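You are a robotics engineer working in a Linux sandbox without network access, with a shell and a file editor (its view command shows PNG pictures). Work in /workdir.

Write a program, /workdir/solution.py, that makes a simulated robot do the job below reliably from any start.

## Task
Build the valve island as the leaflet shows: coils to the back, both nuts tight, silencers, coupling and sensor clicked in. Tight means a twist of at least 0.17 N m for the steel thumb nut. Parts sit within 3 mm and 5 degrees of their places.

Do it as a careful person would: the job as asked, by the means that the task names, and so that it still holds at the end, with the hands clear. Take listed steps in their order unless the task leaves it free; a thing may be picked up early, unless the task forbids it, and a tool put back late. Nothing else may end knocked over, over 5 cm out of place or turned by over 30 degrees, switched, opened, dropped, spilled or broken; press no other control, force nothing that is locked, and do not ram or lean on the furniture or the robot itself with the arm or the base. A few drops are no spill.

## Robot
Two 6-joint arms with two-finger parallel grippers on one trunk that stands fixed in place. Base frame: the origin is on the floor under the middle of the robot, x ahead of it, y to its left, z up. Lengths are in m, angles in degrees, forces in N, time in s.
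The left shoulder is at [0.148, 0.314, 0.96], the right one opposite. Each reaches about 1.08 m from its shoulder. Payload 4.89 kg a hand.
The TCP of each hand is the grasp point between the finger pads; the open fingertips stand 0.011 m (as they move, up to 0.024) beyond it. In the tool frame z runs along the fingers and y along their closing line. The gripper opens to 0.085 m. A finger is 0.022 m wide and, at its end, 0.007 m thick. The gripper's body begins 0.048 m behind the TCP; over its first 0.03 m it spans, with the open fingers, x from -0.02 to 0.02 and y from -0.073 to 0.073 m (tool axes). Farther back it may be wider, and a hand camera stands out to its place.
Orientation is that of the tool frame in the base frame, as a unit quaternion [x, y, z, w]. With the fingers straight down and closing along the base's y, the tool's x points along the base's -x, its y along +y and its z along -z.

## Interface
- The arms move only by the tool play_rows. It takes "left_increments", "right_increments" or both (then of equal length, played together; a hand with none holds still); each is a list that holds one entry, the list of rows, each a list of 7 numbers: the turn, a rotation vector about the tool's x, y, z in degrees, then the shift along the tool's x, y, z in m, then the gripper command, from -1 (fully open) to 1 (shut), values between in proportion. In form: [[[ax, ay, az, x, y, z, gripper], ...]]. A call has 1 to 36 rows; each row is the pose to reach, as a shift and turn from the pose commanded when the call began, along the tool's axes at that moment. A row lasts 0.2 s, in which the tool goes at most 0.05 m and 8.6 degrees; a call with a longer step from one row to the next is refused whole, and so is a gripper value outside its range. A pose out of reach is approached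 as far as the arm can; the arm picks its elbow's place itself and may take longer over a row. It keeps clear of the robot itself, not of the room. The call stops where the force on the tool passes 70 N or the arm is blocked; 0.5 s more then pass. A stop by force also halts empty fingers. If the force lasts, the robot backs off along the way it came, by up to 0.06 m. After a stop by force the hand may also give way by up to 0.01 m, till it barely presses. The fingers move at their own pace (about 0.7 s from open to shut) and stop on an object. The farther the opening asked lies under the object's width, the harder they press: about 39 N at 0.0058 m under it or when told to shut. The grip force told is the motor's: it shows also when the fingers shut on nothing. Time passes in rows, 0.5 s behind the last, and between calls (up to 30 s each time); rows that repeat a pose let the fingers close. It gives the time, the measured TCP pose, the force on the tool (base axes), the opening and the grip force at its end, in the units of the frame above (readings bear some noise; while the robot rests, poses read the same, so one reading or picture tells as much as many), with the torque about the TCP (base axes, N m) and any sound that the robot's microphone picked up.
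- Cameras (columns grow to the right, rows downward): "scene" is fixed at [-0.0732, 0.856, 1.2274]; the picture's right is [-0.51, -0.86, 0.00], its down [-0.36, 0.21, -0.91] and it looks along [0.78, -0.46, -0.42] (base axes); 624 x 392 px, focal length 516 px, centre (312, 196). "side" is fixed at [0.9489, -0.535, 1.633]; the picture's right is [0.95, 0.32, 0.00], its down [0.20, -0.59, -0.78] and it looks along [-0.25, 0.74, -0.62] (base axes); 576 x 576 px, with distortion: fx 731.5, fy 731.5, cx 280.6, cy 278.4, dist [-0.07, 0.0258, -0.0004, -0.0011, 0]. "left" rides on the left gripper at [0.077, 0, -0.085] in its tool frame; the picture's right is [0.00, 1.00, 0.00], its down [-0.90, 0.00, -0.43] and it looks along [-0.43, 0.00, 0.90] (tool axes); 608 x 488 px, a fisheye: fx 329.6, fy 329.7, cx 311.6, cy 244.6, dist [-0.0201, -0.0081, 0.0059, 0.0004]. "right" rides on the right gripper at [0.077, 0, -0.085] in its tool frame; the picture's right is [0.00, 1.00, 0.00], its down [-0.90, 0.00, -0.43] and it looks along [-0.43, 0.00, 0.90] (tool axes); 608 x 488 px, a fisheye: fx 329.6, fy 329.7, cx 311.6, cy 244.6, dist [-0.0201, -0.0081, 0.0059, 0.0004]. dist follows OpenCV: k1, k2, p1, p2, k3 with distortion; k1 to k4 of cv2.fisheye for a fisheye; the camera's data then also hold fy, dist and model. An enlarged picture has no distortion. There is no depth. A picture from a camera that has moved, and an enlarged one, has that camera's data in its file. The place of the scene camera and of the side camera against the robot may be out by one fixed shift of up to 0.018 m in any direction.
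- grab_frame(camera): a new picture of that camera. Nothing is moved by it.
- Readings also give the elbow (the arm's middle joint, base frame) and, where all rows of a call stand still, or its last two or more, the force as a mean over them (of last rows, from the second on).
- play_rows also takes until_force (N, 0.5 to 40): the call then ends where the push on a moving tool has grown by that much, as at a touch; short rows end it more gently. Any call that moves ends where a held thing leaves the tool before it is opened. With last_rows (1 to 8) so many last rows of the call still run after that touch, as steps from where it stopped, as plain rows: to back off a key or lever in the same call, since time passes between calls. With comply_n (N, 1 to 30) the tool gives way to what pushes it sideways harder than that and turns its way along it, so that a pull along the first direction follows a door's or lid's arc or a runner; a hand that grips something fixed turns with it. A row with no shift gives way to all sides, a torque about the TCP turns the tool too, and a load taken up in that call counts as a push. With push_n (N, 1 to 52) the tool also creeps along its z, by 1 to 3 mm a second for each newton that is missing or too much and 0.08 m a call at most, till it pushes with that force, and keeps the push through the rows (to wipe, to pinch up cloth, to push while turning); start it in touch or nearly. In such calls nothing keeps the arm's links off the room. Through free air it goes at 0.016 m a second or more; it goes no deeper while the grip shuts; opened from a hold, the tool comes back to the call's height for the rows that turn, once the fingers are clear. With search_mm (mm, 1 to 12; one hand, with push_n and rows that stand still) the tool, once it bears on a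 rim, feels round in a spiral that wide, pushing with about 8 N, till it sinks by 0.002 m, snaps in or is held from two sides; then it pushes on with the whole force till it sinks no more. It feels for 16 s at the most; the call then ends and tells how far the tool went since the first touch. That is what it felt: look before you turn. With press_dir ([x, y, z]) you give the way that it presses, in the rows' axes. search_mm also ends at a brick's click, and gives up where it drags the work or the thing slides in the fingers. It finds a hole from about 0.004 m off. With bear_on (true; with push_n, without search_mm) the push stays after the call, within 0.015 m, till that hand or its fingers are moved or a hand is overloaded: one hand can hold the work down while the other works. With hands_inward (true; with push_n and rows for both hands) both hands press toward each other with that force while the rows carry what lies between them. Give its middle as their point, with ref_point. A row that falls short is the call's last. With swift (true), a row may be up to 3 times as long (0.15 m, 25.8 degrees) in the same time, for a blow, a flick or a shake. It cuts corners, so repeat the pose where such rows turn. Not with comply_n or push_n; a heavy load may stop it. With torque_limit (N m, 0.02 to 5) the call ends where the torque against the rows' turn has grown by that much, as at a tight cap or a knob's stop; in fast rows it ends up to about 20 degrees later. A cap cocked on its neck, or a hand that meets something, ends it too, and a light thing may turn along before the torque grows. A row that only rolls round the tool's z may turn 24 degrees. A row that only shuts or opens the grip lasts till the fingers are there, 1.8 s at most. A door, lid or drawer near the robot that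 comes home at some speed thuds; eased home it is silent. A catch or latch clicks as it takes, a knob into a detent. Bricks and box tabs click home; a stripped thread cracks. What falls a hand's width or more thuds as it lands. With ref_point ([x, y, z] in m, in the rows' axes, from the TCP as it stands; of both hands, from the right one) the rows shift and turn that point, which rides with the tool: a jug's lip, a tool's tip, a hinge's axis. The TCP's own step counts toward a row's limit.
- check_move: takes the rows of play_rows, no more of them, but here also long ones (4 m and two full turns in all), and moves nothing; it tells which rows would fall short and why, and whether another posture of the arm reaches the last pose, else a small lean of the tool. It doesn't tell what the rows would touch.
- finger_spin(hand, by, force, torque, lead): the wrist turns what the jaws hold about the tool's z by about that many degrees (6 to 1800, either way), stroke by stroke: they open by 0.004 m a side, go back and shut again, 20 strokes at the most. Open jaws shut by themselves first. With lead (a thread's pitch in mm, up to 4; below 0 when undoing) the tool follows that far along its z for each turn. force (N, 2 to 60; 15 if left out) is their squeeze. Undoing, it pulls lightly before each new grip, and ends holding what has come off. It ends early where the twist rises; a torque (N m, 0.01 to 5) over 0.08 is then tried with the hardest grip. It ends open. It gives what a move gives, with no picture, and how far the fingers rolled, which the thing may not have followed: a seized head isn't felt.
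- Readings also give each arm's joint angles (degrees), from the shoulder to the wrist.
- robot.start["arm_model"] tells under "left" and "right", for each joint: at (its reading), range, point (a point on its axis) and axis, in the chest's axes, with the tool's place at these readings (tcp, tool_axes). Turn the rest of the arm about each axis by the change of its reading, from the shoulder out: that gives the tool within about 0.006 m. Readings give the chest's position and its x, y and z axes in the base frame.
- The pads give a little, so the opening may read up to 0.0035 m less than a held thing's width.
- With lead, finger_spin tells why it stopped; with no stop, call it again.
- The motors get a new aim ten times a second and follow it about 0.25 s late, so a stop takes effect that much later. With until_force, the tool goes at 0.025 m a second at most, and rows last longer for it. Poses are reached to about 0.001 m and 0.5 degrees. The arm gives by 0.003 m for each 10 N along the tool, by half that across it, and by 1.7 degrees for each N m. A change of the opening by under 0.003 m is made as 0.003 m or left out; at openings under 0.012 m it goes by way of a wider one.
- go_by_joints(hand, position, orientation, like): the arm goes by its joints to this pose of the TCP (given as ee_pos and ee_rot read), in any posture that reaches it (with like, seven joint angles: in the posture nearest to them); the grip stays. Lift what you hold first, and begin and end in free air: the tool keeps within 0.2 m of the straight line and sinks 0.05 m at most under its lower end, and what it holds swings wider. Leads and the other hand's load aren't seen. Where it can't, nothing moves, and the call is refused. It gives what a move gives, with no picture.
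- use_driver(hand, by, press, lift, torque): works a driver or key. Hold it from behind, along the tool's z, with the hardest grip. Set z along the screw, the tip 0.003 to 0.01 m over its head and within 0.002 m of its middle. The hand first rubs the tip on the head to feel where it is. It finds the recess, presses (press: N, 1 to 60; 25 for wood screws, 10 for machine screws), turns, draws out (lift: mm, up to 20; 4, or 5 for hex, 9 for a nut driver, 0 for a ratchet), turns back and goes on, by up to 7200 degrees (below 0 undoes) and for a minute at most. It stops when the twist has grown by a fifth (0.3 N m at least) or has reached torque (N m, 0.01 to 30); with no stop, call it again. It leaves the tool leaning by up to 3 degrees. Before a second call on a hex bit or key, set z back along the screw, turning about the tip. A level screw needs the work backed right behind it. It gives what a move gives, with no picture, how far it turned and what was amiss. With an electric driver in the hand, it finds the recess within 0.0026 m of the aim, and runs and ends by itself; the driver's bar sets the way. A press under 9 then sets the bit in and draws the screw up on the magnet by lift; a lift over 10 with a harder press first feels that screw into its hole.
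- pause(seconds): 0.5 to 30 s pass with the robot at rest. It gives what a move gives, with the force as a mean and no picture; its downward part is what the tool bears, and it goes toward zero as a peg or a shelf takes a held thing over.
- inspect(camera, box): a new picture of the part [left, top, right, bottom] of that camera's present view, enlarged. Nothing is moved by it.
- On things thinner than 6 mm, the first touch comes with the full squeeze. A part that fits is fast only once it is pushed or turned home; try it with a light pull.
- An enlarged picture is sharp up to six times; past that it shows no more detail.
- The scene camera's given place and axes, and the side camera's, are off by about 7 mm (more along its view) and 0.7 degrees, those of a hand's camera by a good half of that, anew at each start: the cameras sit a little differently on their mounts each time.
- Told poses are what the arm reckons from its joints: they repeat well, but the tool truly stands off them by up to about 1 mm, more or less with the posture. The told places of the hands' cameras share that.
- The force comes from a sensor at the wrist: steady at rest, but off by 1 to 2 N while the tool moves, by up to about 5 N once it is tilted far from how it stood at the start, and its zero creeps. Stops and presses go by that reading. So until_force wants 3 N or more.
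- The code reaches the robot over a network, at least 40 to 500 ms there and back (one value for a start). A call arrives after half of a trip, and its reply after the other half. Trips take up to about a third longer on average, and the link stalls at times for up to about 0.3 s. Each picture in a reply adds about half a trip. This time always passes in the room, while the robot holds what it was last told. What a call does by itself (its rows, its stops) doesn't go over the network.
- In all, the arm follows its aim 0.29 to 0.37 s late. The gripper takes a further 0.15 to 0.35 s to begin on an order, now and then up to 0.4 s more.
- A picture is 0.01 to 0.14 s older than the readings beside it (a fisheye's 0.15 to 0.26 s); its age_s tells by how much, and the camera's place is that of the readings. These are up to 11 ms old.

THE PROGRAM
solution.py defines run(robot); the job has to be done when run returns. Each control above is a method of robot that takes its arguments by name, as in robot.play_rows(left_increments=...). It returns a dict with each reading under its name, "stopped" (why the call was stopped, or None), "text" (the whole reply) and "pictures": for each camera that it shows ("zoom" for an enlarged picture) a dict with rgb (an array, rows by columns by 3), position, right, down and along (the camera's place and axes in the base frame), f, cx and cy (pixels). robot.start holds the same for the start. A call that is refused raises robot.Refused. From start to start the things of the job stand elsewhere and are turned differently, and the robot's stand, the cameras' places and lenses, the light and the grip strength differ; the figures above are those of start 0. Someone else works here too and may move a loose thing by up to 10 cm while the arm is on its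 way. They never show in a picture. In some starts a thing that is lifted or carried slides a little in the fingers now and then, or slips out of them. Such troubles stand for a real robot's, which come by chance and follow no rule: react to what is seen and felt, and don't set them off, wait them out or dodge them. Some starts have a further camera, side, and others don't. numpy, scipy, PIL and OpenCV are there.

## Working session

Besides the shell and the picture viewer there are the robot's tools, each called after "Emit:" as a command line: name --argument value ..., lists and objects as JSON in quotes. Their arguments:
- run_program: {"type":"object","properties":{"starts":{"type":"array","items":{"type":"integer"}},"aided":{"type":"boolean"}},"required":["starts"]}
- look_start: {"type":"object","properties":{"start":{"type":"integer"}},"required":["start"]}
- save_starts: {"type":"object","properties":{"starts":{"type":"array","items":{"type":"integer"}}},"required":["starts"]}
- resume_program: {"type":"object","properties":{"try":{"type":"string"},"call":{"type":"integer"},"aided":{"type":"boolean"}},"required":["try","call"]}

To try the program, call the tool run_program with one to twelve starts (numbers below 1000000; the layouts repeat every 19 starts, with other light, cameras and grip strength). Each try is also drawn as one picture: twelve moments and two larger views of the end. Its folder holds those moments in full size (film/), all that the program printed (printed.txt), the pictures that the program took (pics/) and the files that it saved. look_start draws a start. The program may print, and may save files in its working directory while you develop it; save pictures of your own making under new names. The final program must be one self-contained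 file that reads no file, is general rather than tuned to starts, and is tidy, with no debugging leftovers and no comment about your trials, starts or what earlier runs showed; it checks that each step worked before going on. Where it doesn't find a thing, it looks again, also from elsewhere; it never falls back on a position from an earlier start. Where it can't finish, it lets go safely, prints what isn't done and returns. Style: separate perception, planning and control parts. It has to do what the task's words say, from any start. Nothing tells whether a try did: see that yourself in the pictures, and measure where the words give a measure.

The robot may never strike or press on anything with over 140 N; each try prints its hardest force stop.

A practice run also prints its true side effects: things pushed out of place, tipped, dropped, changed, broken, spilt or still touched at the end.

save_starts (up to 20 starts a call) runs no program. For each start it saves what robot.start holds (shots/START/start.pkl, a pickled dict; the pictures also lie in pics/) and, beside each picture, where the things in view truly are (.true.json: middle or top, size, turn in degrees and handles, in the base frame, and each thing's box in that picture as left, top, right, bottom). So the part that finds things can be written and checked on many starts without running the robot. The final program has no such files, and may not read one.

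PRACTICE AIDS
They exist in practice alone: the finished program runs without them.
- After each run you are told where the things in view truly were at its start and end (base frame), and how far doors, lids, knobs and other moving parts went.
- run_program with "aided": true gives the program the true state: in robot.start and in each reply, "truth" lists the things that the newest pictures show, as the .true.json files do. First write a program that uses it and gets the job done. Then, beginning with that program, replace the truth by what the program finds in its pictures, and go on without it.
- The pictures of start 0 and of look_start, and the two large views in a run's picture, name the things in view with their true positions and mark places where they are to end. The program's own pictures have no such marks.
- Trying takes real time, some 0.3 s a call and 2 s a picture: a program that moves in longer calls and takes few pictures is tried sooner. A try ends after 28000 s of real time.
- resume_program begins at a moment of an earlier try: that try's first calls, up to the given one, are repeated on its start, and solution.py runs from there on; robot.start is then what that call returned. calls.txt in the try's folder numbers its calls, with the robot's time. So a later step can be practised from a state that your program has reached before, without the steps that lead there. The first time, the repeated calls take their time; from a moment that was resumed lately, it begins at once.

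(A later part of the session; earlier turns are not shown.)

```bash
cd /workdir; grep -vE "until_force|^close|^plan|^shut|^lock" runs/011_start3/dbg.txt | sed 's/ ERR.*//' | cut -c1-210
```

```text
manifold [684.7 507.8 753.8] yaw -44.9 tilt 0.0 [ 2.06 -3.97 -5.88]
== gasket 1  call 33 t 64 cpu 36
in hand 0.86 s0.86 c1.00 [-0.5  -0.02  0.66] [-0.06  2.    0.02]
manifold s1.00 seen 0.17 [-0.58  0.29  0.23]
down [ 0.14 -0.02 15.34] [0.0, -0.5, 0.2]
   #48 play_rows {'push_n': 10, 'press_dir': [0.03383237215609372, 0.0033240365644022114, 0.9994219936419303], 'search_mm': 3} -> stopped in row 8 (left hand): it sank and bears again, or is held from two sides
searched [-1.36 -0.92 -0.16] [-1.1, 0.1, 0.7]
placed 0.86 [ 0.1   0.79 -0.6 ] [0.41 0.49 0.27]
== gasket 2  call 51 t 138 cpu 41
in hand 0.92 s0.92 c1.00 [-0.17  0.01 -0.14] [-0.05 -0.25 -0.16]
manifold s1.00 seen 0.17 [-0.13  0.02  0.01]
down [-0.54 -0.64  0.02] [-0.7, -0.4, 0.4]
placed 0.91 [0.29 0.21 0.17] [ 1.12  0.23 -0.12]
== gasket 3  call 68 t 174 cpu 43
in hand 0.86 s0.86 c1.00 [-0.27 -0.02  0.51] [-0.16  1.78  0.18]
manifold s1.00 seen 0.16 [-0.3   0.05  0.11]
down [ 0.54 -0.08 15.07] [-0.3, 0.3, 1.5]
   #83 play_rows {'push_n': 10, 'press_dir': [0.03155572107625832, -0.002262561219300248, 0.999499433358562], 'search_mm': 3} -> stopped in row 8 (left hand): it sank and bears again, or is held from two sides;
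searched [-0.86 -1.68 -0.33] [-0.9, -0.4, 1.1]
placed 0.88 [ 0.18  0.55 -0.77] [0.18 0.31 0.25]
== gasket 4  call 86 t 213 cpu 45
in hand 0.90 s0.90 c1.00 [-0.54 -0.04  0.77] [-0.    2.59  0.1 ]
manifold s1.00 seen 0.10 [-0.17 -0.1   0.13]
down [ 0.13 -0.17 15.11] [-0.2, 0.4, 1.7]
   #101 play_rows {'push_n': 10, 'press_dir': [0.044929070421295084, -0.0012186800234530847, 0.9989894361053467], 'search_mm': 3} -> stopped in row 8 (left hand): it sank and bears again, or is held from two si
searched [-0.87 -1.27 -0.19] [-0.2, -0.8, 1.6]
placed 0.87 [ 0.03  0.61 -1.22] [0.39 0.12 0.23]
== blue valve  call 104 t 249 cpu 50
in hand 0.97 s0.97 c1.00 [0.94 0.09 0.33] [-0.1  -0.19  0.32]
manifold s1.00 seen 0.16 [ 0.01 -0.28  0.07]
down [-0.72 -0.73  9.45] [-0.9, -0.7, -1.4]
   #119 play_rows {'push_n': 10, 'press_dir': [-0.17526240987312777, -0.0043216922163564694, 0.9845122704475809], 'search_mm': 3} ->  {'the left tool went since the first touch': [-0.0016, 0.0003, 0.0003]}
searched [-2.02 -0.53  0.75] [0.8, -1.7, 0.2]
placed 0.98 [ 0.04 -0.05  0.93] [ 0.18 -0.35  0.03]
== red valve  call 122 t 310 cpu 52
in hand 0.88 s0.94 c0.92 [ 0.25 -0.06 -0.07] [ 0.13 -0.51 -0.18]
manifold s1.00 seen 0.02 [-0.13 -0.   -0.03]
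down [ 0.22  0.71 12.55] [-0.3, -0.5, 0.9]
   #137 play_rows {'push_n': 10, 'press_dir': [0.008602365650553903, -0.005101402885793594, 0.9999499862462178], 'search_mm': 3} -> stopped in row 8 (left hand): it sank and bears again, or is held from two sid
searched [-1.38 -0.29  0.55] [-0.7, -0.7, 1.9]
placed 0.85 [0.11 0.25 3.37] [ 0.08 -0.88 -0.14]
TROUBLE the red valve does not sit in its place
search red valve True 0.68 [-23.5   0.6   3.3] yaw 0.1 tilt 0.7
in hand 0.85 s0.91 c0.92 [ 0.64 -0.11 -0.52] [ 0.2   0.34 -0.05]
manifold s1.00 seen 0.02 [-0.03 -0.   -0.01]
down [-0.65 -0.87  3.7 ] [-1.0, -1.3, -1.0]
   #163 play_rows {'push_n': 10, 'press_dir': [0.003045557462914742, -0.007394069955895371, 0.9999680256434339], 'search_mm': 3} ->  {'the left tool went since the first touch': [-0.0015, -0.0002, 0.0001]}
searched [-2.05 -0.87  0.  ] [-0.6, 8.2, 5.1]
placed 0.84 [-0.18 -0.49 -0.48] [-1.26  1.07  0.44]
== yellow valve  call 166 t 432 cpu 66
in hand 0.79 s0.92 c0.65 [ 0.82 -0.09 -1.82] [ 0.17 -0.14  0.04]
manifold s0.95 seen 0.11 [-0.32  0.    0.04]
down [-0.09 -0.03  1.35] [-0.5, -0.6, 0.7]
placed 0.93 [-0.19  0.12  0.46] [-0.81  1.14 -0.1 ]
== green valve  call 183 t 475 cpu 74
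in hand 0.87 s0.94 c0.96 [ 0.45 -0.06 -0.82] [ 0.04 -0.27  0.02]
manifold s0.99 seen 0.06 [ 0.03 -0.01  0.04]
down [-1.2  -0.5   1.06] [-4.2, -1.9, 1.1]
placed 0.90 [-0.   -0.2   3.94] [-0.25 -0.21  0.01]
TROUBLE the green valve does not sit in its place
search green valve True 0.64 [67.4  0.4  2.9] yaw 0.1 tilt 0.0
in hand 0.87 s0.92 c0.92 [0.43 0.07 0.09] [-0.15  0.88 -0.01]
manifold s1.00 seen 0.06 [0.04 0.04 0.05]
down [-0.66 -0.85 -0.21] [-2.0, 0.3, 0.6]
placed 0.92 [-0.23 -0.34  3.06] [-0.81  1.41  0.04]
TROUBLE the green valve does not sit in its place
search green valve True 0.76 [68.   0.5  3.1] yaw 0.1 tilt 0.1
in hand 0.87 s0.94 c0.91 [ 0.2   0.05 -0.29] [-0.15  0.94  0.08]
manifold s0.99 seen 0.06 [ 0.06 -0.2   0.02]
down [-0.97 -0.93  9.39] [-3.6, -1.2, 0.2]
   #249 play_rows {'push_n': 10, 'press_dir': [-0.15992114310507022, 0.00020793907385136673, 0.9871297709771037], 'search_mm': 3} ->  {'the left tool went since the first touch': [-0.0017, 0.0004, -0.0003]}
searched [-2.27 -0.63 -0.61] [2.9, -0.5, 7.6]
placed 0.77 [ 0.   -0.55 -0.74] [-0.83 -0.62 -0.5 ]
== back silencer  call 252 t 654 cpu 90
in hand 0.88 s0.88 c0.96 [ 0.05  0.19 -0.13] [-0.16 -0.22 -0.02]
manifold s1.00 seen 0.19 [-0.24 -0.25  0.18]
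down [ 0.16  0.01 13.03] [-1.7, 0.7, 1.1]
   #267 play_rows {'push_n': 10, 'press_dir': [-0.0040119317971594485, -0.0039879322051525135, 0.9999840002719956], 'search_mm': 3} -> stopped in row 8 (left hand): it sank and bears again, or is held from two 
searched [-1.34 -1.19  0.83] [-0.7, -0.2, 0.9]
top [0.13 0.49 1.32]
placed 0.91 [0.4  0.1  1.94] [ 0.27  0.04 -0.02]
== front silencer  call 274 t 702 cpu 93
in hand 0.82 s0.82 c0.93 [0.17 0.28 0.18] [-0.4  -0.45 -0.02]
manifold s1.00 seen 0.13 [-0.42 -0.33  0.12]
down [ 0.32  0.02 12.75] [-0.6, 0.2, 0.7]
   #289 play_rows {'push_n': 10, 'press_dir': [-0.009235448914859766, 0.0038422669374931205, 0.9999499704825846], 'search_mm': 3} -> stopped in row 8 (left hand): it sank and bears again, or is held from two si
searched [-1.28 -1.58  0.95] [-0.4, 0.3, 1.4]
top [-0.3   0.24  1.22]
placed 0.88 [0.16 0.02 2.31] [0.07 0.01 0.  ]
== sensor  call 296 t 750 cpu 95
in hand 0.86 s0.86 c0.98 [-0.94  0.24  0.02] [-0.32 -1.08  0.05]
manifold s0.98 seen 0.20 [-0.42  0.17  0.1 ]
down [-0.01  0.11 12.24] [-1.3, 0.0, 0.6]
   #311 play_rows {'push_n': 10, 'press_dir': [-0.018375912153591384, 0.004226919243069829, 0.9998222136991336], 'search_mm': 3} -> stopped in row 8 (left hand): it sank and bears again, or is held from two sid
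searched [-2.71 -0.19  1.54] [-0.8, 0.7, 2.6]
top [-0.    0.01  2.52]
   #316 play_rows {'push_n': 32, 'press_dir': [0.0014084154825673573, 0.004245252349443085, 0.9999899970491294]} ->  {'heard': 'snap'}
pressed [0.5  0.11 1.12] [-8.1, -3.4, 33.4]
placed 0.80 [ 0.04 -0.08  2.25] [-0.45 -0.69  0.01]
== coupling  call 319 t 803 cpu 98
in hand 0.73 s0.82 c0.86 [0.07 0.05 0.17] [ 0.07 -0.6  -0.  ]
manifold s0.98 seen 0.16 [-0.05  0.79  0.01]
down [ 0.    0.26 12.84] [-0.5, 0.3, 1.2]
   #334 play_rows {'push_n': 10, 'press_dir': [-0.006311165647114312, 0.0003717152661061628, 0.9999800153082742], 'search_mm': 3} -> stopped in row 8 (left hand): it sank and bears again, or is held from two si
searched [-0.9  -0.04  5.84] [-0.1, 1.1, 1.5]
top [ 0.07 -0.04  6.42]
   #339 play_rows {'push_n': 32, 'press_dir': [0.0, -0.0, 0.9999999999999999]} ->  {'heard': 'snap'}
pressed [-0.13 -0.64  0.92] [-7.8, -6.4, 32.4]
placed 0.93 [-0.11  0.01  2.05] [ 1.29 -0.11 -0.  ]
== hold-down bar  call 342 t 855 cpu 100
in hand 0.72 s0.89 c1.00 [ 0.6  -0.1   0.38] [-0.03 -0.38 -0.03]
manifold s0.96 seen 0.24 [-0.19 -0.39 -0.1 ]
down [-0.2  -0.65  3.59] [-1.9, 0.1, -1.1]
   #357 play_rows {'push_n': 10, 'press_dir': [-0.18125863886494065, -0.0003920619457874336, 0.9834353827904809], 'search_mm': 3} -> stopped in row 8 (left hand): it sank and bears again, or is held from two si
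searched [-2.7   0.15 -2.61] [-0.6, 0.4, 0.6]
placed 0.85 [-0.02  0.08 -1.94] [-0.29 -0.34 -0.47]
== left nut  call 360 t 909 cpu 102
in hand 0.90 s0.90 c1.00 [ 0.29 -0.01  0.03] [-0.06 -0.28 -0.17]
manifold s0.99 seen 0.19 [-0.42  0.03 -0.03]
down [ 0.47  0.2  15.89] [-0.9, 0.5, 1.0]
   #375 play_rows {'push_n': 10, 'press_dir': [-0.00445986620401388, 0.00032999010029699147, 0.9999900002999913], 'search_mm': 3} -> stopped in row 8 (left hand): it sank and bears again, or is held from two si
searched [-2.03 -1.5   5.89] [-0.8, 1.1, 0.9]
   #376 finger_spin {'hand': 'left', 'by': 1080.0, 'torque': 0.25, 'lead': 1.0} ->  {'fingers rolled': 1070.0, 'strokes': 7}
spun (2.9722222222222223, False)
placed 0.93 [-0.01 -0.07  3.49] [-0.9  -0.09 -0.09]
== right nut  call 378 t 1014 cpu 105
in hand 0.90 s0.90 c1.00 [-0.59  0.02 -0.32] [ 0.01 -0.27  0.05]
manifold s1.00 seen 0.20 [-0.03 -0.2   0.05]
down [ 0.22 -0.04 16.02] [-1.1, 0.9, 1.1]
   #393 play_rows {'push_n': 10, 'press_dir': [0.0007684718417108103, -0.0018471341403621822, 0.9999979987712454], 'search_mm': 3} -> stopped in row 8 (left hand): it sank and bears again, or is held from two s
searched [-1.78 -0.94  6.12] [-1.5, 0.4, 1.4]
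   #394 finger_spin {'hand': 'left', 'by': 1080.0, 'torque': 0.25, 'lead': 1.0} ->  {'fingers rolled': 1080.0, 'strokes': 7}
spun (3.0, False)
placed 0.96 [-0.02  0.08  3.57] [ 0.13  0.3  -0.24]
   #399 finger_spin {'hand': 'left', 'by': np.float64(744.3120725546963), 'torque': 0.25, 'lead': 1.0} ->  {'fingers rolled': 744.0, 'strokes': 6}
spun right nut 2.066666666666667 False gap 1.50 [ 0.19 -0.1  -2.42]
   #403 finger_spin {'hand': 'left', 'by': np.float64(894.4564168876476), 'torque': 0.25, 'lead': 1.0} ->  {'fingers rolled': 894.0, 'strokes': 7}
spun left nut 2.4833333333333334 False gap 1.00 [-0.09  0.35 -2.04]
   #407 finger_spin {'hand': 'left', 'by': 360.0, 'torque': 0.25, 'lead': 1.0} -> the twist at the wrist rose to the torque asked for {'fingers rolled': 263.0, 'strokes': 4}
spun right nut 0.7305555555555555 True gap 0.77 [-0.31 -0.2  -0.75]
   #411 finger_spin {'hand': 'left', 'by': 360.0, 'torque': 0.25, 'lead': 1.0} -> the twist at the wrist rose to the torque asked for {'fingers rolled': 182.0, 'strokes': 4}
spun left nut 0.5055555555555555 True gap 0.50 [ 0.11 -0.05  0.45]
   #415 finger_spin {'hand': 'left', 'by': 360.0, 'torque': 0.25, 'lead': 1.0} -> the twist at the wrist rose to the torque asked for {'fingers rolled': 0.0, 'strokes': 2}
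spun right nut 0.0 True gap 0.77 [0.39 0.1  0.08]
```

```bash
cd /workdir; wc -l src/*.py dev/*.py; cat build.py; cat src/a_common.py src/b_shapes.py src/bb_kinds.py
```

```text
    84 src/a_common.py
   233 src/b_shapes.py
    93 src/bb_kinds.py
   294 src/c_view.py
   234 src/d_find.py
    92 src/e_scene.py
    82 src/f_reach.py
   306 src/g_plan.py
   117 src/h_control.py
   377 src/i_job.py
    38 dev/cal0.py
    33 dev/cal1.py
    34 dev/col.py
     7 dev/conv.py
    15 dev/det.py
     6 dev/e1.py
     9 dev/filt.py
    20 dev/geo0.py
    20 dev/geo1.py
    13 dev/geo2.py
    21 dev/grip0.py
    29 dev/leaf.py
    71 dev/lib.py
    62 dev/log.py
    24 dev/plan.py
    22 dev/r1.py
     1 dev/spoil.py
    24 dev/t1.py
     9 dev/t10.py
     5 dev/t11.py
    27 dev/t2.py
    14 dev/t3.py
    10 dev/t4.py
     9 dev/t5.py
    14 dev/t6.py
    11 dev/t7.py
     4 dev/t8.py
    12 dev/t9.py
    24 dev/x0.py
  2500 total
import glob,sys
s='\n\n'.join(open(f).read() for f in sorted(glob.glob('/workdir/src/*.py')))
for f in sys.argv[1:]: s+='\n\n'+open(f).read()
open('/workdir/solution.py','w').write(s); compile(s,'solution.py','exec'); print(len(s.splitlines()),'lines')
"""Builds the valve island of the leaflet with the left arm.

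The file has five parts: shapes (what the kit and the hand look like), perception (fits the shapes
to pictures), planning (reach, clearance, grasps), control (moves the arm) and the job itself.
Poses are 4 x 4 matrices in the base frame; lengths are in metres unless marked as MM.
"""
from dataclasses import dataclass, field
from functools import cached_property, lru_cache

import cv2
import numpy as np
from scipy import ndimage
from scipy.optimize import least_squares
from scipy.spatial.transform import Rotation

MM = 0.001
DEG = np.pi / 180
UP = np.array([0.0, 0.0, 1.0])


class Trouble(Exception):
    """A step did not work out."""


def unit(v):
    v = np.asarray(v, float)
    return v / np.maximum(np.linalg.norm(v, axis=-1, keepdims=True), 1e-12)


def frame(position=(0, 0, 0), rotation=None):
    pose = np.eye(4)
    pose[:3, 3] = position
    if rotation is not None:
        pose[:3, :3] = rotation
    return pose


def at_mm(x=0.0, y=0.0, z=0.0):
    return frame(np.array([x, y, z]) * MM)


def turn(axis, degrees):
    vector = np.eye(3)["xyz".index(axis)] * degrees * DEG
    return frame(rotation=cv2.Rodrigues(vector)[0])


def twist(six):
    return frame(six[:3], cv2.Rodrigues(np.asarray(six[3:6], float))[0])


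def inverse(pose):
    return frame(-pose[:3, :3].T @ pose[:3, 3], pose[:3, :3].T)


def carry(pose, points):
    return np.asarray(points, float) @ pose[:3, :3].T + pose[:3, 3]


def shifted(pose, by):
    return frame(by) @ pose


def rotvec(pose):
    return Rotation.from_matrix(pose[:3, :3]).as_rotvec()


def gap(a, b):
    """Distance and angle (degrees) between two poses."""
    step = inverse(a) @ b
    return np.linalg.norm(step[:3, 3]), np.linalg.norm(rotvec(step)) / DEG


def blend(a, b, share):
    step = inverse(a) @ b
    return a @ twist(np.r_[step[:3, 3], rotvec(step)] * share)


def angle_between(a, b):
    return np.arccos(np.clip(unit(a) @ unit(b), -1, 1)) / DEG


def heading(pose, axis=0):
    """The compass direction (degrees) of one of the pose's axes."""
    return np.arctan2(pose[1, axis], pose[0, axis]) / DEG
# ======================================================================================
# Shapes
# ======================================================================================

class Solid:
    """A convex prism or cone along z, given in MM.

    top and side are names from COLOURS; drawn tells how plainly the edges below a coloured top show.
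    """

    def __init__(self, outline, z0, z1, top=None, side=None, taper=1.0, smooth=False, holes=(), drawn=1.0):
        outline = np.asarray(outline, float) * MM
        middle = outline.mean(0)
        self.low = np.c_[outline, np.full(len(outline), z0 * MM)]
        self.high = np.c_[middle + (outline - middle) * taper, np.full(len(outline), z1 * MM)]
        self.top, self.side, self.smooth, self.drawn = top, side, smooth, drawn
        self.holes = np.reshape(holes, (-1, 3)) * MM
        self.normals = unit(np.cross(np.roll(self.low, -1, 0) - self.low, self.high - self.low))
        self.planes = np.vstack([np.c_[self.normals, -np.sum(self.normals * self.low, 1)],
                                 [0, 0, 1, -z1 * MM], [0, 0, -1, z0 * MM]])
        self.corners = np.vstack([self.low, self.high])
        self.centre = (self.corners.max(0) + self.corners.min(0)) / 2
        self.half = np.ptp(self.corners, axis=0) / 2

    @cached_property
    def wire(self):
        """Points along the edges, close enough to follow them through a fisheye."""
        ends = [(ring, np.roll(ring, 1, 0)) for ring in (self.low, self.high)] + [(self.low, self.high)]
        return np.vstack([np.linspace(a, b, 2 + int(np.abs(a - b).max() / 0.03)).reshape(-1, 3) for a, b in ends])

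    def distance(self, points):
        """Signed distance of the points from the solid's bounding box or cylinder."""
        d = np.abs(points - self.centre)
        if len(self.low) > 4:
            d = np.stack([np.hypot(d[..., 0], d[..., 1]) - self.half[:2].max(), d[..., 2] - self.half[2]], -1)
        else:
            d = d - self.half
        return np.linalg.norm(np.maximum(d, 0), axis=-1) + np.minimum(d.max(-1), 0)

    def edge_samples(self, step):
        """Rows of: point, tangent, the normals of both faces, whether the edge is sharp, weighted length."""
        rows = []

        def line(a, b, one, other, sharp):
            length, weight = np.linalg.norm(b - a), 1 if other is UP and self.top else self.drawn
            count = max(1, round(length / step))
            for share in (np.arange(count) + 0.5) / count:
                rows.append(np.r_[a + (b - a) * share, (b - a) / length, one, other, sharp, weight * length / count])

        for i, normal in enumerate(self.normals):
            line(self.low[i], self.high[i], normal, self.normals[i - 1], not self.smooth)
            for ring, face in ((self.low, -UP), (self.high, UP)):
                line(ring[i], ring[(i + 1) % len(ring)], normal, face, True)
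        for x, y, radius in self.holes:
            for ring, face in ((self.low, -UP), (self.high, UP)):
                rim = np.c_[circle(radius, 16) + [x, y], np.full(16, ring[0, 2])]
                for i in range(16):
                    rows.append(np.r_[rim[i], unit(rim[(i + 1) % 16] - rim[i - 1]), face, face, 1, step])
        return rows

    def face_samples(self, step):
        """Tuples of: point, normal, area, colour."""
        rows = []
        for i, normal in enumerate(self.normals):
            j = (i + 1) % len(self.low)
            width, height = np.linalg.norm(self.low[j] - self.low[i]), 2 * self.half[2]
            across, along = max(1, round(width / step)), max(1, round(height / step))
            for a in (np.arange(across) + 0.5) / across:
                foot, head = self.low[i] * (1 - a) + self.low[j] * a, self.high[i] * (1 - a) + self.high[j] * a
                for b in (np.arange(along) + 0.5) / along:
                    rows.append((foot * (1 - b) + head * b, normal, width * height / across / along, self.side))
        counts = np.maximum(2, np.round(2 * self.half[:2] / step)).astype(int)
        xs, ys = (c + h * ((2 * np.arange(n) + 1) / n - 1) for c, h, n in zip(self.centre, self.half, counts))
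        for ring, face in ((self.low, -UP), (self.high, UP)):
            for point in (np.array([x, y, ring[0, 2]]) for x in xs for y in ys):
                inside = (self.planes[:-2] @ np.r_[point, 1] < -0.5 * MM).all()
                if inside and all(np.hypot(*(point[:2] - hole[:2])) > hole[2] + MM for hole in self.holes):
                    rows.append((point, face, 4 * self.half[0] * self.half[1] / counts.prod(), self.top))
        return rows


def circle(radius, corners):
    angles = np.arange(corners) * 2 * np.pi / corners
    return radius * np.c_[np.cos(angles), np.sin(angles)]


def box(x0, x1, y0, y1, z0, z1, top=None, side=None, **more):
    return Solid([(x0, y0), (x1, y0), (x1, y1), (x0, y1)], z0, z1, top, side, **more)


def rod(radius, z0, z1, top=None, side=None, at=(0, 0), corners=24, **more):
    return Solid(circle(radius, corners) + at, z0, z1, top, side, smooth=corners > 12, **more)


class Shape:
    """A rigid thing made of solids."""

    def __init__(self, solids, step=2 * MM):
        self.solids, self.step = solids, step
        self.corners = np.vstack([s.corners for s in solids])
        self.centre = (self.corners.max(0) + self.corners.min(0)) / 2
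        self.radius = np.linalg.norm(self.corners - self.centre, axis=1).max()
        size = np.ptp(self.corners, axis=0)
        self.is_round = all(len(s.low) > 4 for s in solids)
        self.ends = self.centre + np.outer((-0.35, 0.35), size * (size == size.max()))

    @cached_property
    def _edges(self):
        return np.array([row for s in self.solids if s.drawn for row in s.edge_samples(self.step)])

    @cached_property
    def _faces(self):
        return [np.array(column) for column in zip(*(r for s in self.solids for r in s.face_samples(2 * self.step)))]

    @cached_property
    def skin(self):
        """Points all over the surface."""
        return np.vstack([self._faces[0], self.corners])

    def distance(self, points):
        return np.min([s.distance(points) for s in self.solids], axis=0)

    def hides(self, points, eye):
        """Which of the points the shape covers as seen from the eye (all in the shape's frame)."""
        hidden = np.zeros(len(points), bool)
        for solid in self.solids:
            outside = points @ solid.planes[:, :3].T + solid.planes[:, 3] + 0.1 * MM
            slope = (eye - points) @ solid.planes[:, :3].T
            crossing = -outside / np.where(np.abs(slope) < 1e-12, 1e-12, slope)
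            enter = np.where(slope <= -1e-12, crossing, 0).max(1)
            leave = np.where(slope > -1e-12, crossing, 1).min(1)
            hidden |= np.maximum(enter, 0) < np.minimum(leave, 1)
        return hidden

    def edges(self, eye):
        """Points, tangents and lengths of the edge pieces that show from the eye."""
        e = self._edges
        one, other = (np.sum(e[:, k:k + 3] * (eye - e[:, :3]), 1) > 0 for k in (6, 9))
        e = e[(one != other) | (one & other & (e[:, 12] > 0))]
        e = e[~self.hides(e[:, :3], eye)]
        return e[:, :3], e[:, 3:6], e[:, 13]

    def faces(self, eye):
        """Points, seen areas and colours of the coloured face pieces that show from the eye."""
        points, normals, areas, colours = self._faces
        facing = np.sum(normals * unit(eye - points), 1)
        keep = np.flatnonzero((facing > 0.15) & colours.astype(bool))
        keep = keep[~self.hides(points[keep], eye)]
        return points[keep], (areas * facing)[keep], colours[keep]


# The manifold's frame: the middle of its top face, x from the air inlet to the exhaust, y to the back.
STATIONS = (-67.5, -22.5, 22.5, 67.5)
STUDS = (-108, 108)
PORTS = {"sensor": (-142.5, 22, 4.3), "coupling": (-142.5, -22, 7.4),
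         "back silencer": (142.5, 22, 5.4), "front silencer": (142.5, -22, 5.4)}
BENCH = -34
STEM = 13
STUD_TOP = 64
PIN_TOP = 14

MANIFOLD = Shape(
    [box(-161.6, 161.6, -40, 40, -0.01, 0, "pale", holes=[(x, 0, 4.2) for x in STATIONS] + list(PORTS.values())),
     box(-161.6, 161.6, -40, 40, -26, 0, drawn=0),
     box(-164, 164, -57.5, 57.5, BENCH, -26, "black", drawn=0)]
    + [rod(3, 0, STUD_TOP, at=(x, 0), corners=14, drawn=0) for x in STUDS]
    + [rod(3, 0, PIN_TOP, at=(x, y), corners=14, drawn=0) for x in STATIONS for y in (-22, 22)], step=5 * MM)

ISLAND = box(-162, 162, -40, 50, BENCH, STUD_TOP)
RACK = (-19.5, -140, BENCH + 14)

# The gasket rack and the two empty holders are screwed to the bench round the manifold.
FIXTURES = Shape(
    [box(*plan, BENCH, BENCH + height, "pale") for *plan, height in (
        (-118, 79, -160, -120, 3), *((x - 6, x + 6, -160, -120, 14) for x in (-97.5, -45.5, 6.5, 58.5)),
        (-298, -203, 55, 93, 17), (-313, -188, 55, 93, 3), (200, 290, 74, 112, 17), (185, 305, 74, 112, 3))], step=4 * MM)

# The leaflet's frame lies in its leaning face, at the middle of the lower edge; the second solid is its stand.
LEAFLET = Shape([box(-210, 210, 0, 0.01, 0, 305, None, "pale"), box(-210, 210, 0.5, 110, 0, 305, "pale", drawn=0)], step=14 * MM)
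LEAFLET_LEAN = 20.5

# The swing clamp kit at the left end of the bench belongs to another job, and the wall is behind the bench.
SURROUNDINGS = Shape([box(-440, -400, -165, -60, BENCH, BENCH + 15), box(-900, -455, -230, 150, BENCH, BENCH + 65),
                      box(-900, -478, 150, 350, BENCH, BENCH + 290), box(-900, 700, 350, 400, BENCH, 900)], step=50 * MM)
WORKTOP = (-400, 372, -218, 290)

GASKET = Shape([box(-11, 11, -31, 31, 0, 4, "orange", "orange", holes=[(0, -22, 3.6), (0, 0, 5), (0, 22, 3.6)])])
BAR = Shape([box(-122, 122, -9, 9, 0, 10, "black", "black", holes=[(x, 0, 3.8) for x in STUDS])], step=3 * MM)
NUT = Shape([rod(12.5, 4, 16, "pale", corners=12, holes=[(0, 0, 3.6)], drawn=0.3), rod(10.75, 0, 4, "pale", drawn=0.3)], step=1.5 * MM)


def valve_shape(colour):
    return Shape([box(-10.9, 10.9, -30.9, 30.9, 0, 14, drawn=0.3), box(-10.6, 10.6, -30.6, 30.6, 14, 33.8, colour, colour),
                  box(-9.6, 9.6, -25.2, -17.2, 33.7, 34.05, "pale", drawn=0.1),
                  box(-9.7, 9.7, 31, 49.5, 5.3, 39.7, "black", "black", drawn=0.6),
                  rod(2.5, 39.7, 40.7, "pale", at=(0, 40.3), corners=14, drawn=0.1)])


def fitting_shape(stem, hexagon, head, with_hexagon):
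    """A push-in fitting. Without the hexagon's edges it looks the same however it is turned."""
    radius, top, colour = hexagon
    return Shape([rod(stem - 1, 0, 1.2, drawn=0), rod(stem, 1.2, STEM, None, colour, drawn=0.5),
                  rod(radius, STEM, top, None, colour, corners=6, drawn=float(with_hexagon)), *head], step=1.5 * MM)


SILENCER = (4.9, (9, 16.5, "brass"), [rod(8, 16.5, 39, None, "brass"), rod(8, 39, 42, "brass", "brass", taper=0.75)])
SENSOR = (3.9, (11, 17.5, "brass"), [rod(10.5, 17.5, 41, None, "black"), rod(10.5, 41, 44, "black", "black", taper=0.81)])
COUPLING = (6.9, (11.5, 19.3, None), [rod(9.5, 19.3, 38, "pale", "pale", holes=[(0, 0, 5.5)])])


FULL_OPENING = 0.085
HAND_CAMERA = box(37, 100, -15, 15, -128, -84)


def fingertip(opening):
    """How far the fingertips stand beyond the TCP: the fingers swing forward as they close."""
    return np.sqrt(0.05715 ** 2 - (opening / 2 - 0.0055) ** 2) - 0.0329


@lru_cache(maxsize=None)
def hand_shape(opening_mm, with_camera=True):
    """The gripper in the tool frame."""
    tip, w = fingertip(opening_mm * MM) / MM, opening_mm / 2
    solids = [box(-16, 16, -42, 42, -103, -49), rod(38, -160, -103), box(-56, -36, -15, 15, -123, -84)]
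    for s in (-1, 1):
        for half_width, y0, y1, z0, z1 in ((11, w, w + 7, tip - 38, tip), (7, w + 7, w + 13.5, tip - 42, tip - 6),
                                           (15, w + 1, w + 15, tip - 52, tip - 38),
                                           (14, w + 13, w + 32, tip - 60, tip - 43),
                                           (20, 6, w + 12, -84, tip - 52),
                                           (14, w + 20, max(w + 33, 45 + w / 2), tip - 75, tip - 58),
                                           (14, 30, 64 + w / 4, -96, tip - 75)):
            solids.append(box(-half_width, half_width, *sorted((s * y0, s * y1)), z0, z1))
    return Shape(solids + [HAND_CAMERA] * with_camera)
@dataclass(eq=False)
class Pinch:
    """A way to hold a part: the closing line, the width along it, and points midway between the faces held."""
    across: np.ndarray
    width: float
    face: np.ndarray
    cost: float = 0.0


def pinch(across, width, xs, ys, zs, cost=0.0):
    axes = [np.arange(low, high + 0.01, 1.0) for low, high in (xs, ys, zs)]
    return Pinch(unit(across), width * MM, np.stack(np.meshgrid(*axes), -1).reshape(-1, 3) * MM, cost)


def round_pinches(width, z0, z1, step=15):
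    return [pinch(turn("z", angle)[:3, 0], width, (0, 0), (0, 0), (z0, z1)) for angle in range(0, 180, step)]


@dataclass(eq=False)
class Kind:
    """What the parts of one kind share."""
    name: str
    count: int
    shape: Shape
    colour: str                 # the colour that it is spotted by
    pinches: list
    depth: float                # how far (MM) the fingers should reach over it
    falls: list                 # turns from upright to the other ways it can lie
    twins: list                 # turns about its middle that leave it the same
    lean: float = 45.0          # how far the hand may lean while it sets the part in
    offset: float = 0.0         # how far (MM) from its middle, towards the camera, it is best held
    detailed: Shape = None      # with the edges that tell how a round part is turned

    @cached_property
    def rests(self):
        """Poses in which it lies on the plane z = 0, upright first."""
        turned = [tilt @ frame(-self.shape.centre) for tilt in [np.eye(4), *self.falls]]
        return [shifted(pose, -UP * carry(pose, self.shape.corners)[:, 2].min()) for pose in turned]

    @cached_property
    def symmetries(self):
        return [frame(self.shape.centre) @ twin @ frame(-self.shape.centre) for twin in [np.eye(4), *self.twins]]

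    def patch(self, rest):
        """The middle and the size of the patch of its colour that it shows from above."""
        corners = carry(rest, np.vstack([s.corners for s in self.shape.solids if self.colour in (s.top, s.side)]))
        low, high = corners.min(0), corners.max(0)
        return low + (high - low) * [0.5, 0.5, 0.8], (high - low)[:2]

    def doubts(self, rest):
        """Turns about the patch's middle that the patch alone leaves open."""
        size = self.patch(rest)[1]
        if self.shape is GASKET:
            return [np.eye(4), *(turn("y", a) for a in (-42, -22, 22, 42)), *(turn("x", a) for a in (-24, -12, 12, 24))]
        if self.shape is BAR or (self.shape.is_round and abs(rest[2, 2]) > 0.9):
            return [np.eye(4)]
        if size.max() > 1.7 * size.min():
            return [turn("z", half + yaw) for half in (0, 180) for yaw in (-26, -13, 0, 13, 26)]
        return [turn("z", yaw) for yaw in range(0, 360, 20)]

    def righted(self, pose):
        """Of the poses that look the same, the most upright."""
        return max((pose @ symmetry for symmetry in self.symmetries), key=lambda twin: round(twin[2, 2], 3))


def valve(colour):
    pinches = [pinch((1, 0, 0), 21.4, (0, 0), (-30, 30), (1, 33)), pinch((0, 1, 0), 80.4, (-9, 9), (9.3, 9.3), (6, 33), 6)]
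    falls = [turn("y", 90), turn("y", -90), turn("x", 90), turn("x", -90), turn("x", 185)]
    return Kind(f"{colour} valve", 1, valve_shape(colour), colour, pinches, 18, falls, [])


def fitting(name, count, spec, colour, width, head):
    twins = [turn("z", angle) for angle in range(60, 360, 60)]
    return Kind(name, count, fitting_shape(*spec, False), colour, round_pinches(width, *head), 17,
                [turn("x", 90), turn("x", 180)], twins, lean=50, detailed=fitting_shape(*spec, True))


FLAT_TWINS = [turn("z", 180), turn("x", 180), turn("y", 180)]
VALVES = [valve(colour) for colour in ("blue", "red", "yellow", "green")]
GASKETS = Kind("gasket", 4, GASKET, "orange",
               [pinch((1, 0, 0), 22, (0, 0), (-30, 30), (0, 4)), pinch((0, 1, 0), 62, (-10, 10), (0, 0), (0, 4), 1)],
               4, [], FLAT_TWINS)
BARS = Kind("hold-down bar", 1, BAR, "black",
            [pinch((0, 1, 0), 18, (-60, 60), (0, 0), (0, 10)), ],
            10, [turn("x", 90)], FLAT_TWINS, lean=25, offset=18)
NUTS = Kind("thumb nut", 2, NUT, "pale", round_pinches(24.4, 4, 16), 12, [turn("x", 180), turn("x", 90)],
            [turn("z", angle) for angle in range(90, 360, 90)], lean=1)
SILENCERS = fitting("silencer", 2, SILENCER, "brass", 16, (17, 39))
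SENSORS = fitting("sensor", 1, SENSOR, "black", 21, (18, 41))
COUPLINGS = fitting("coupling", 1, COUPLING, "pale", 19, (20, 38))

# The order in which they are looked for: the plain ones come last, when much of the picture is accounted for.
KINDS = [*VALVES, GASKETS, BARS, SILENCERS, SENSORS, COUPLINGS, NUTS]
```

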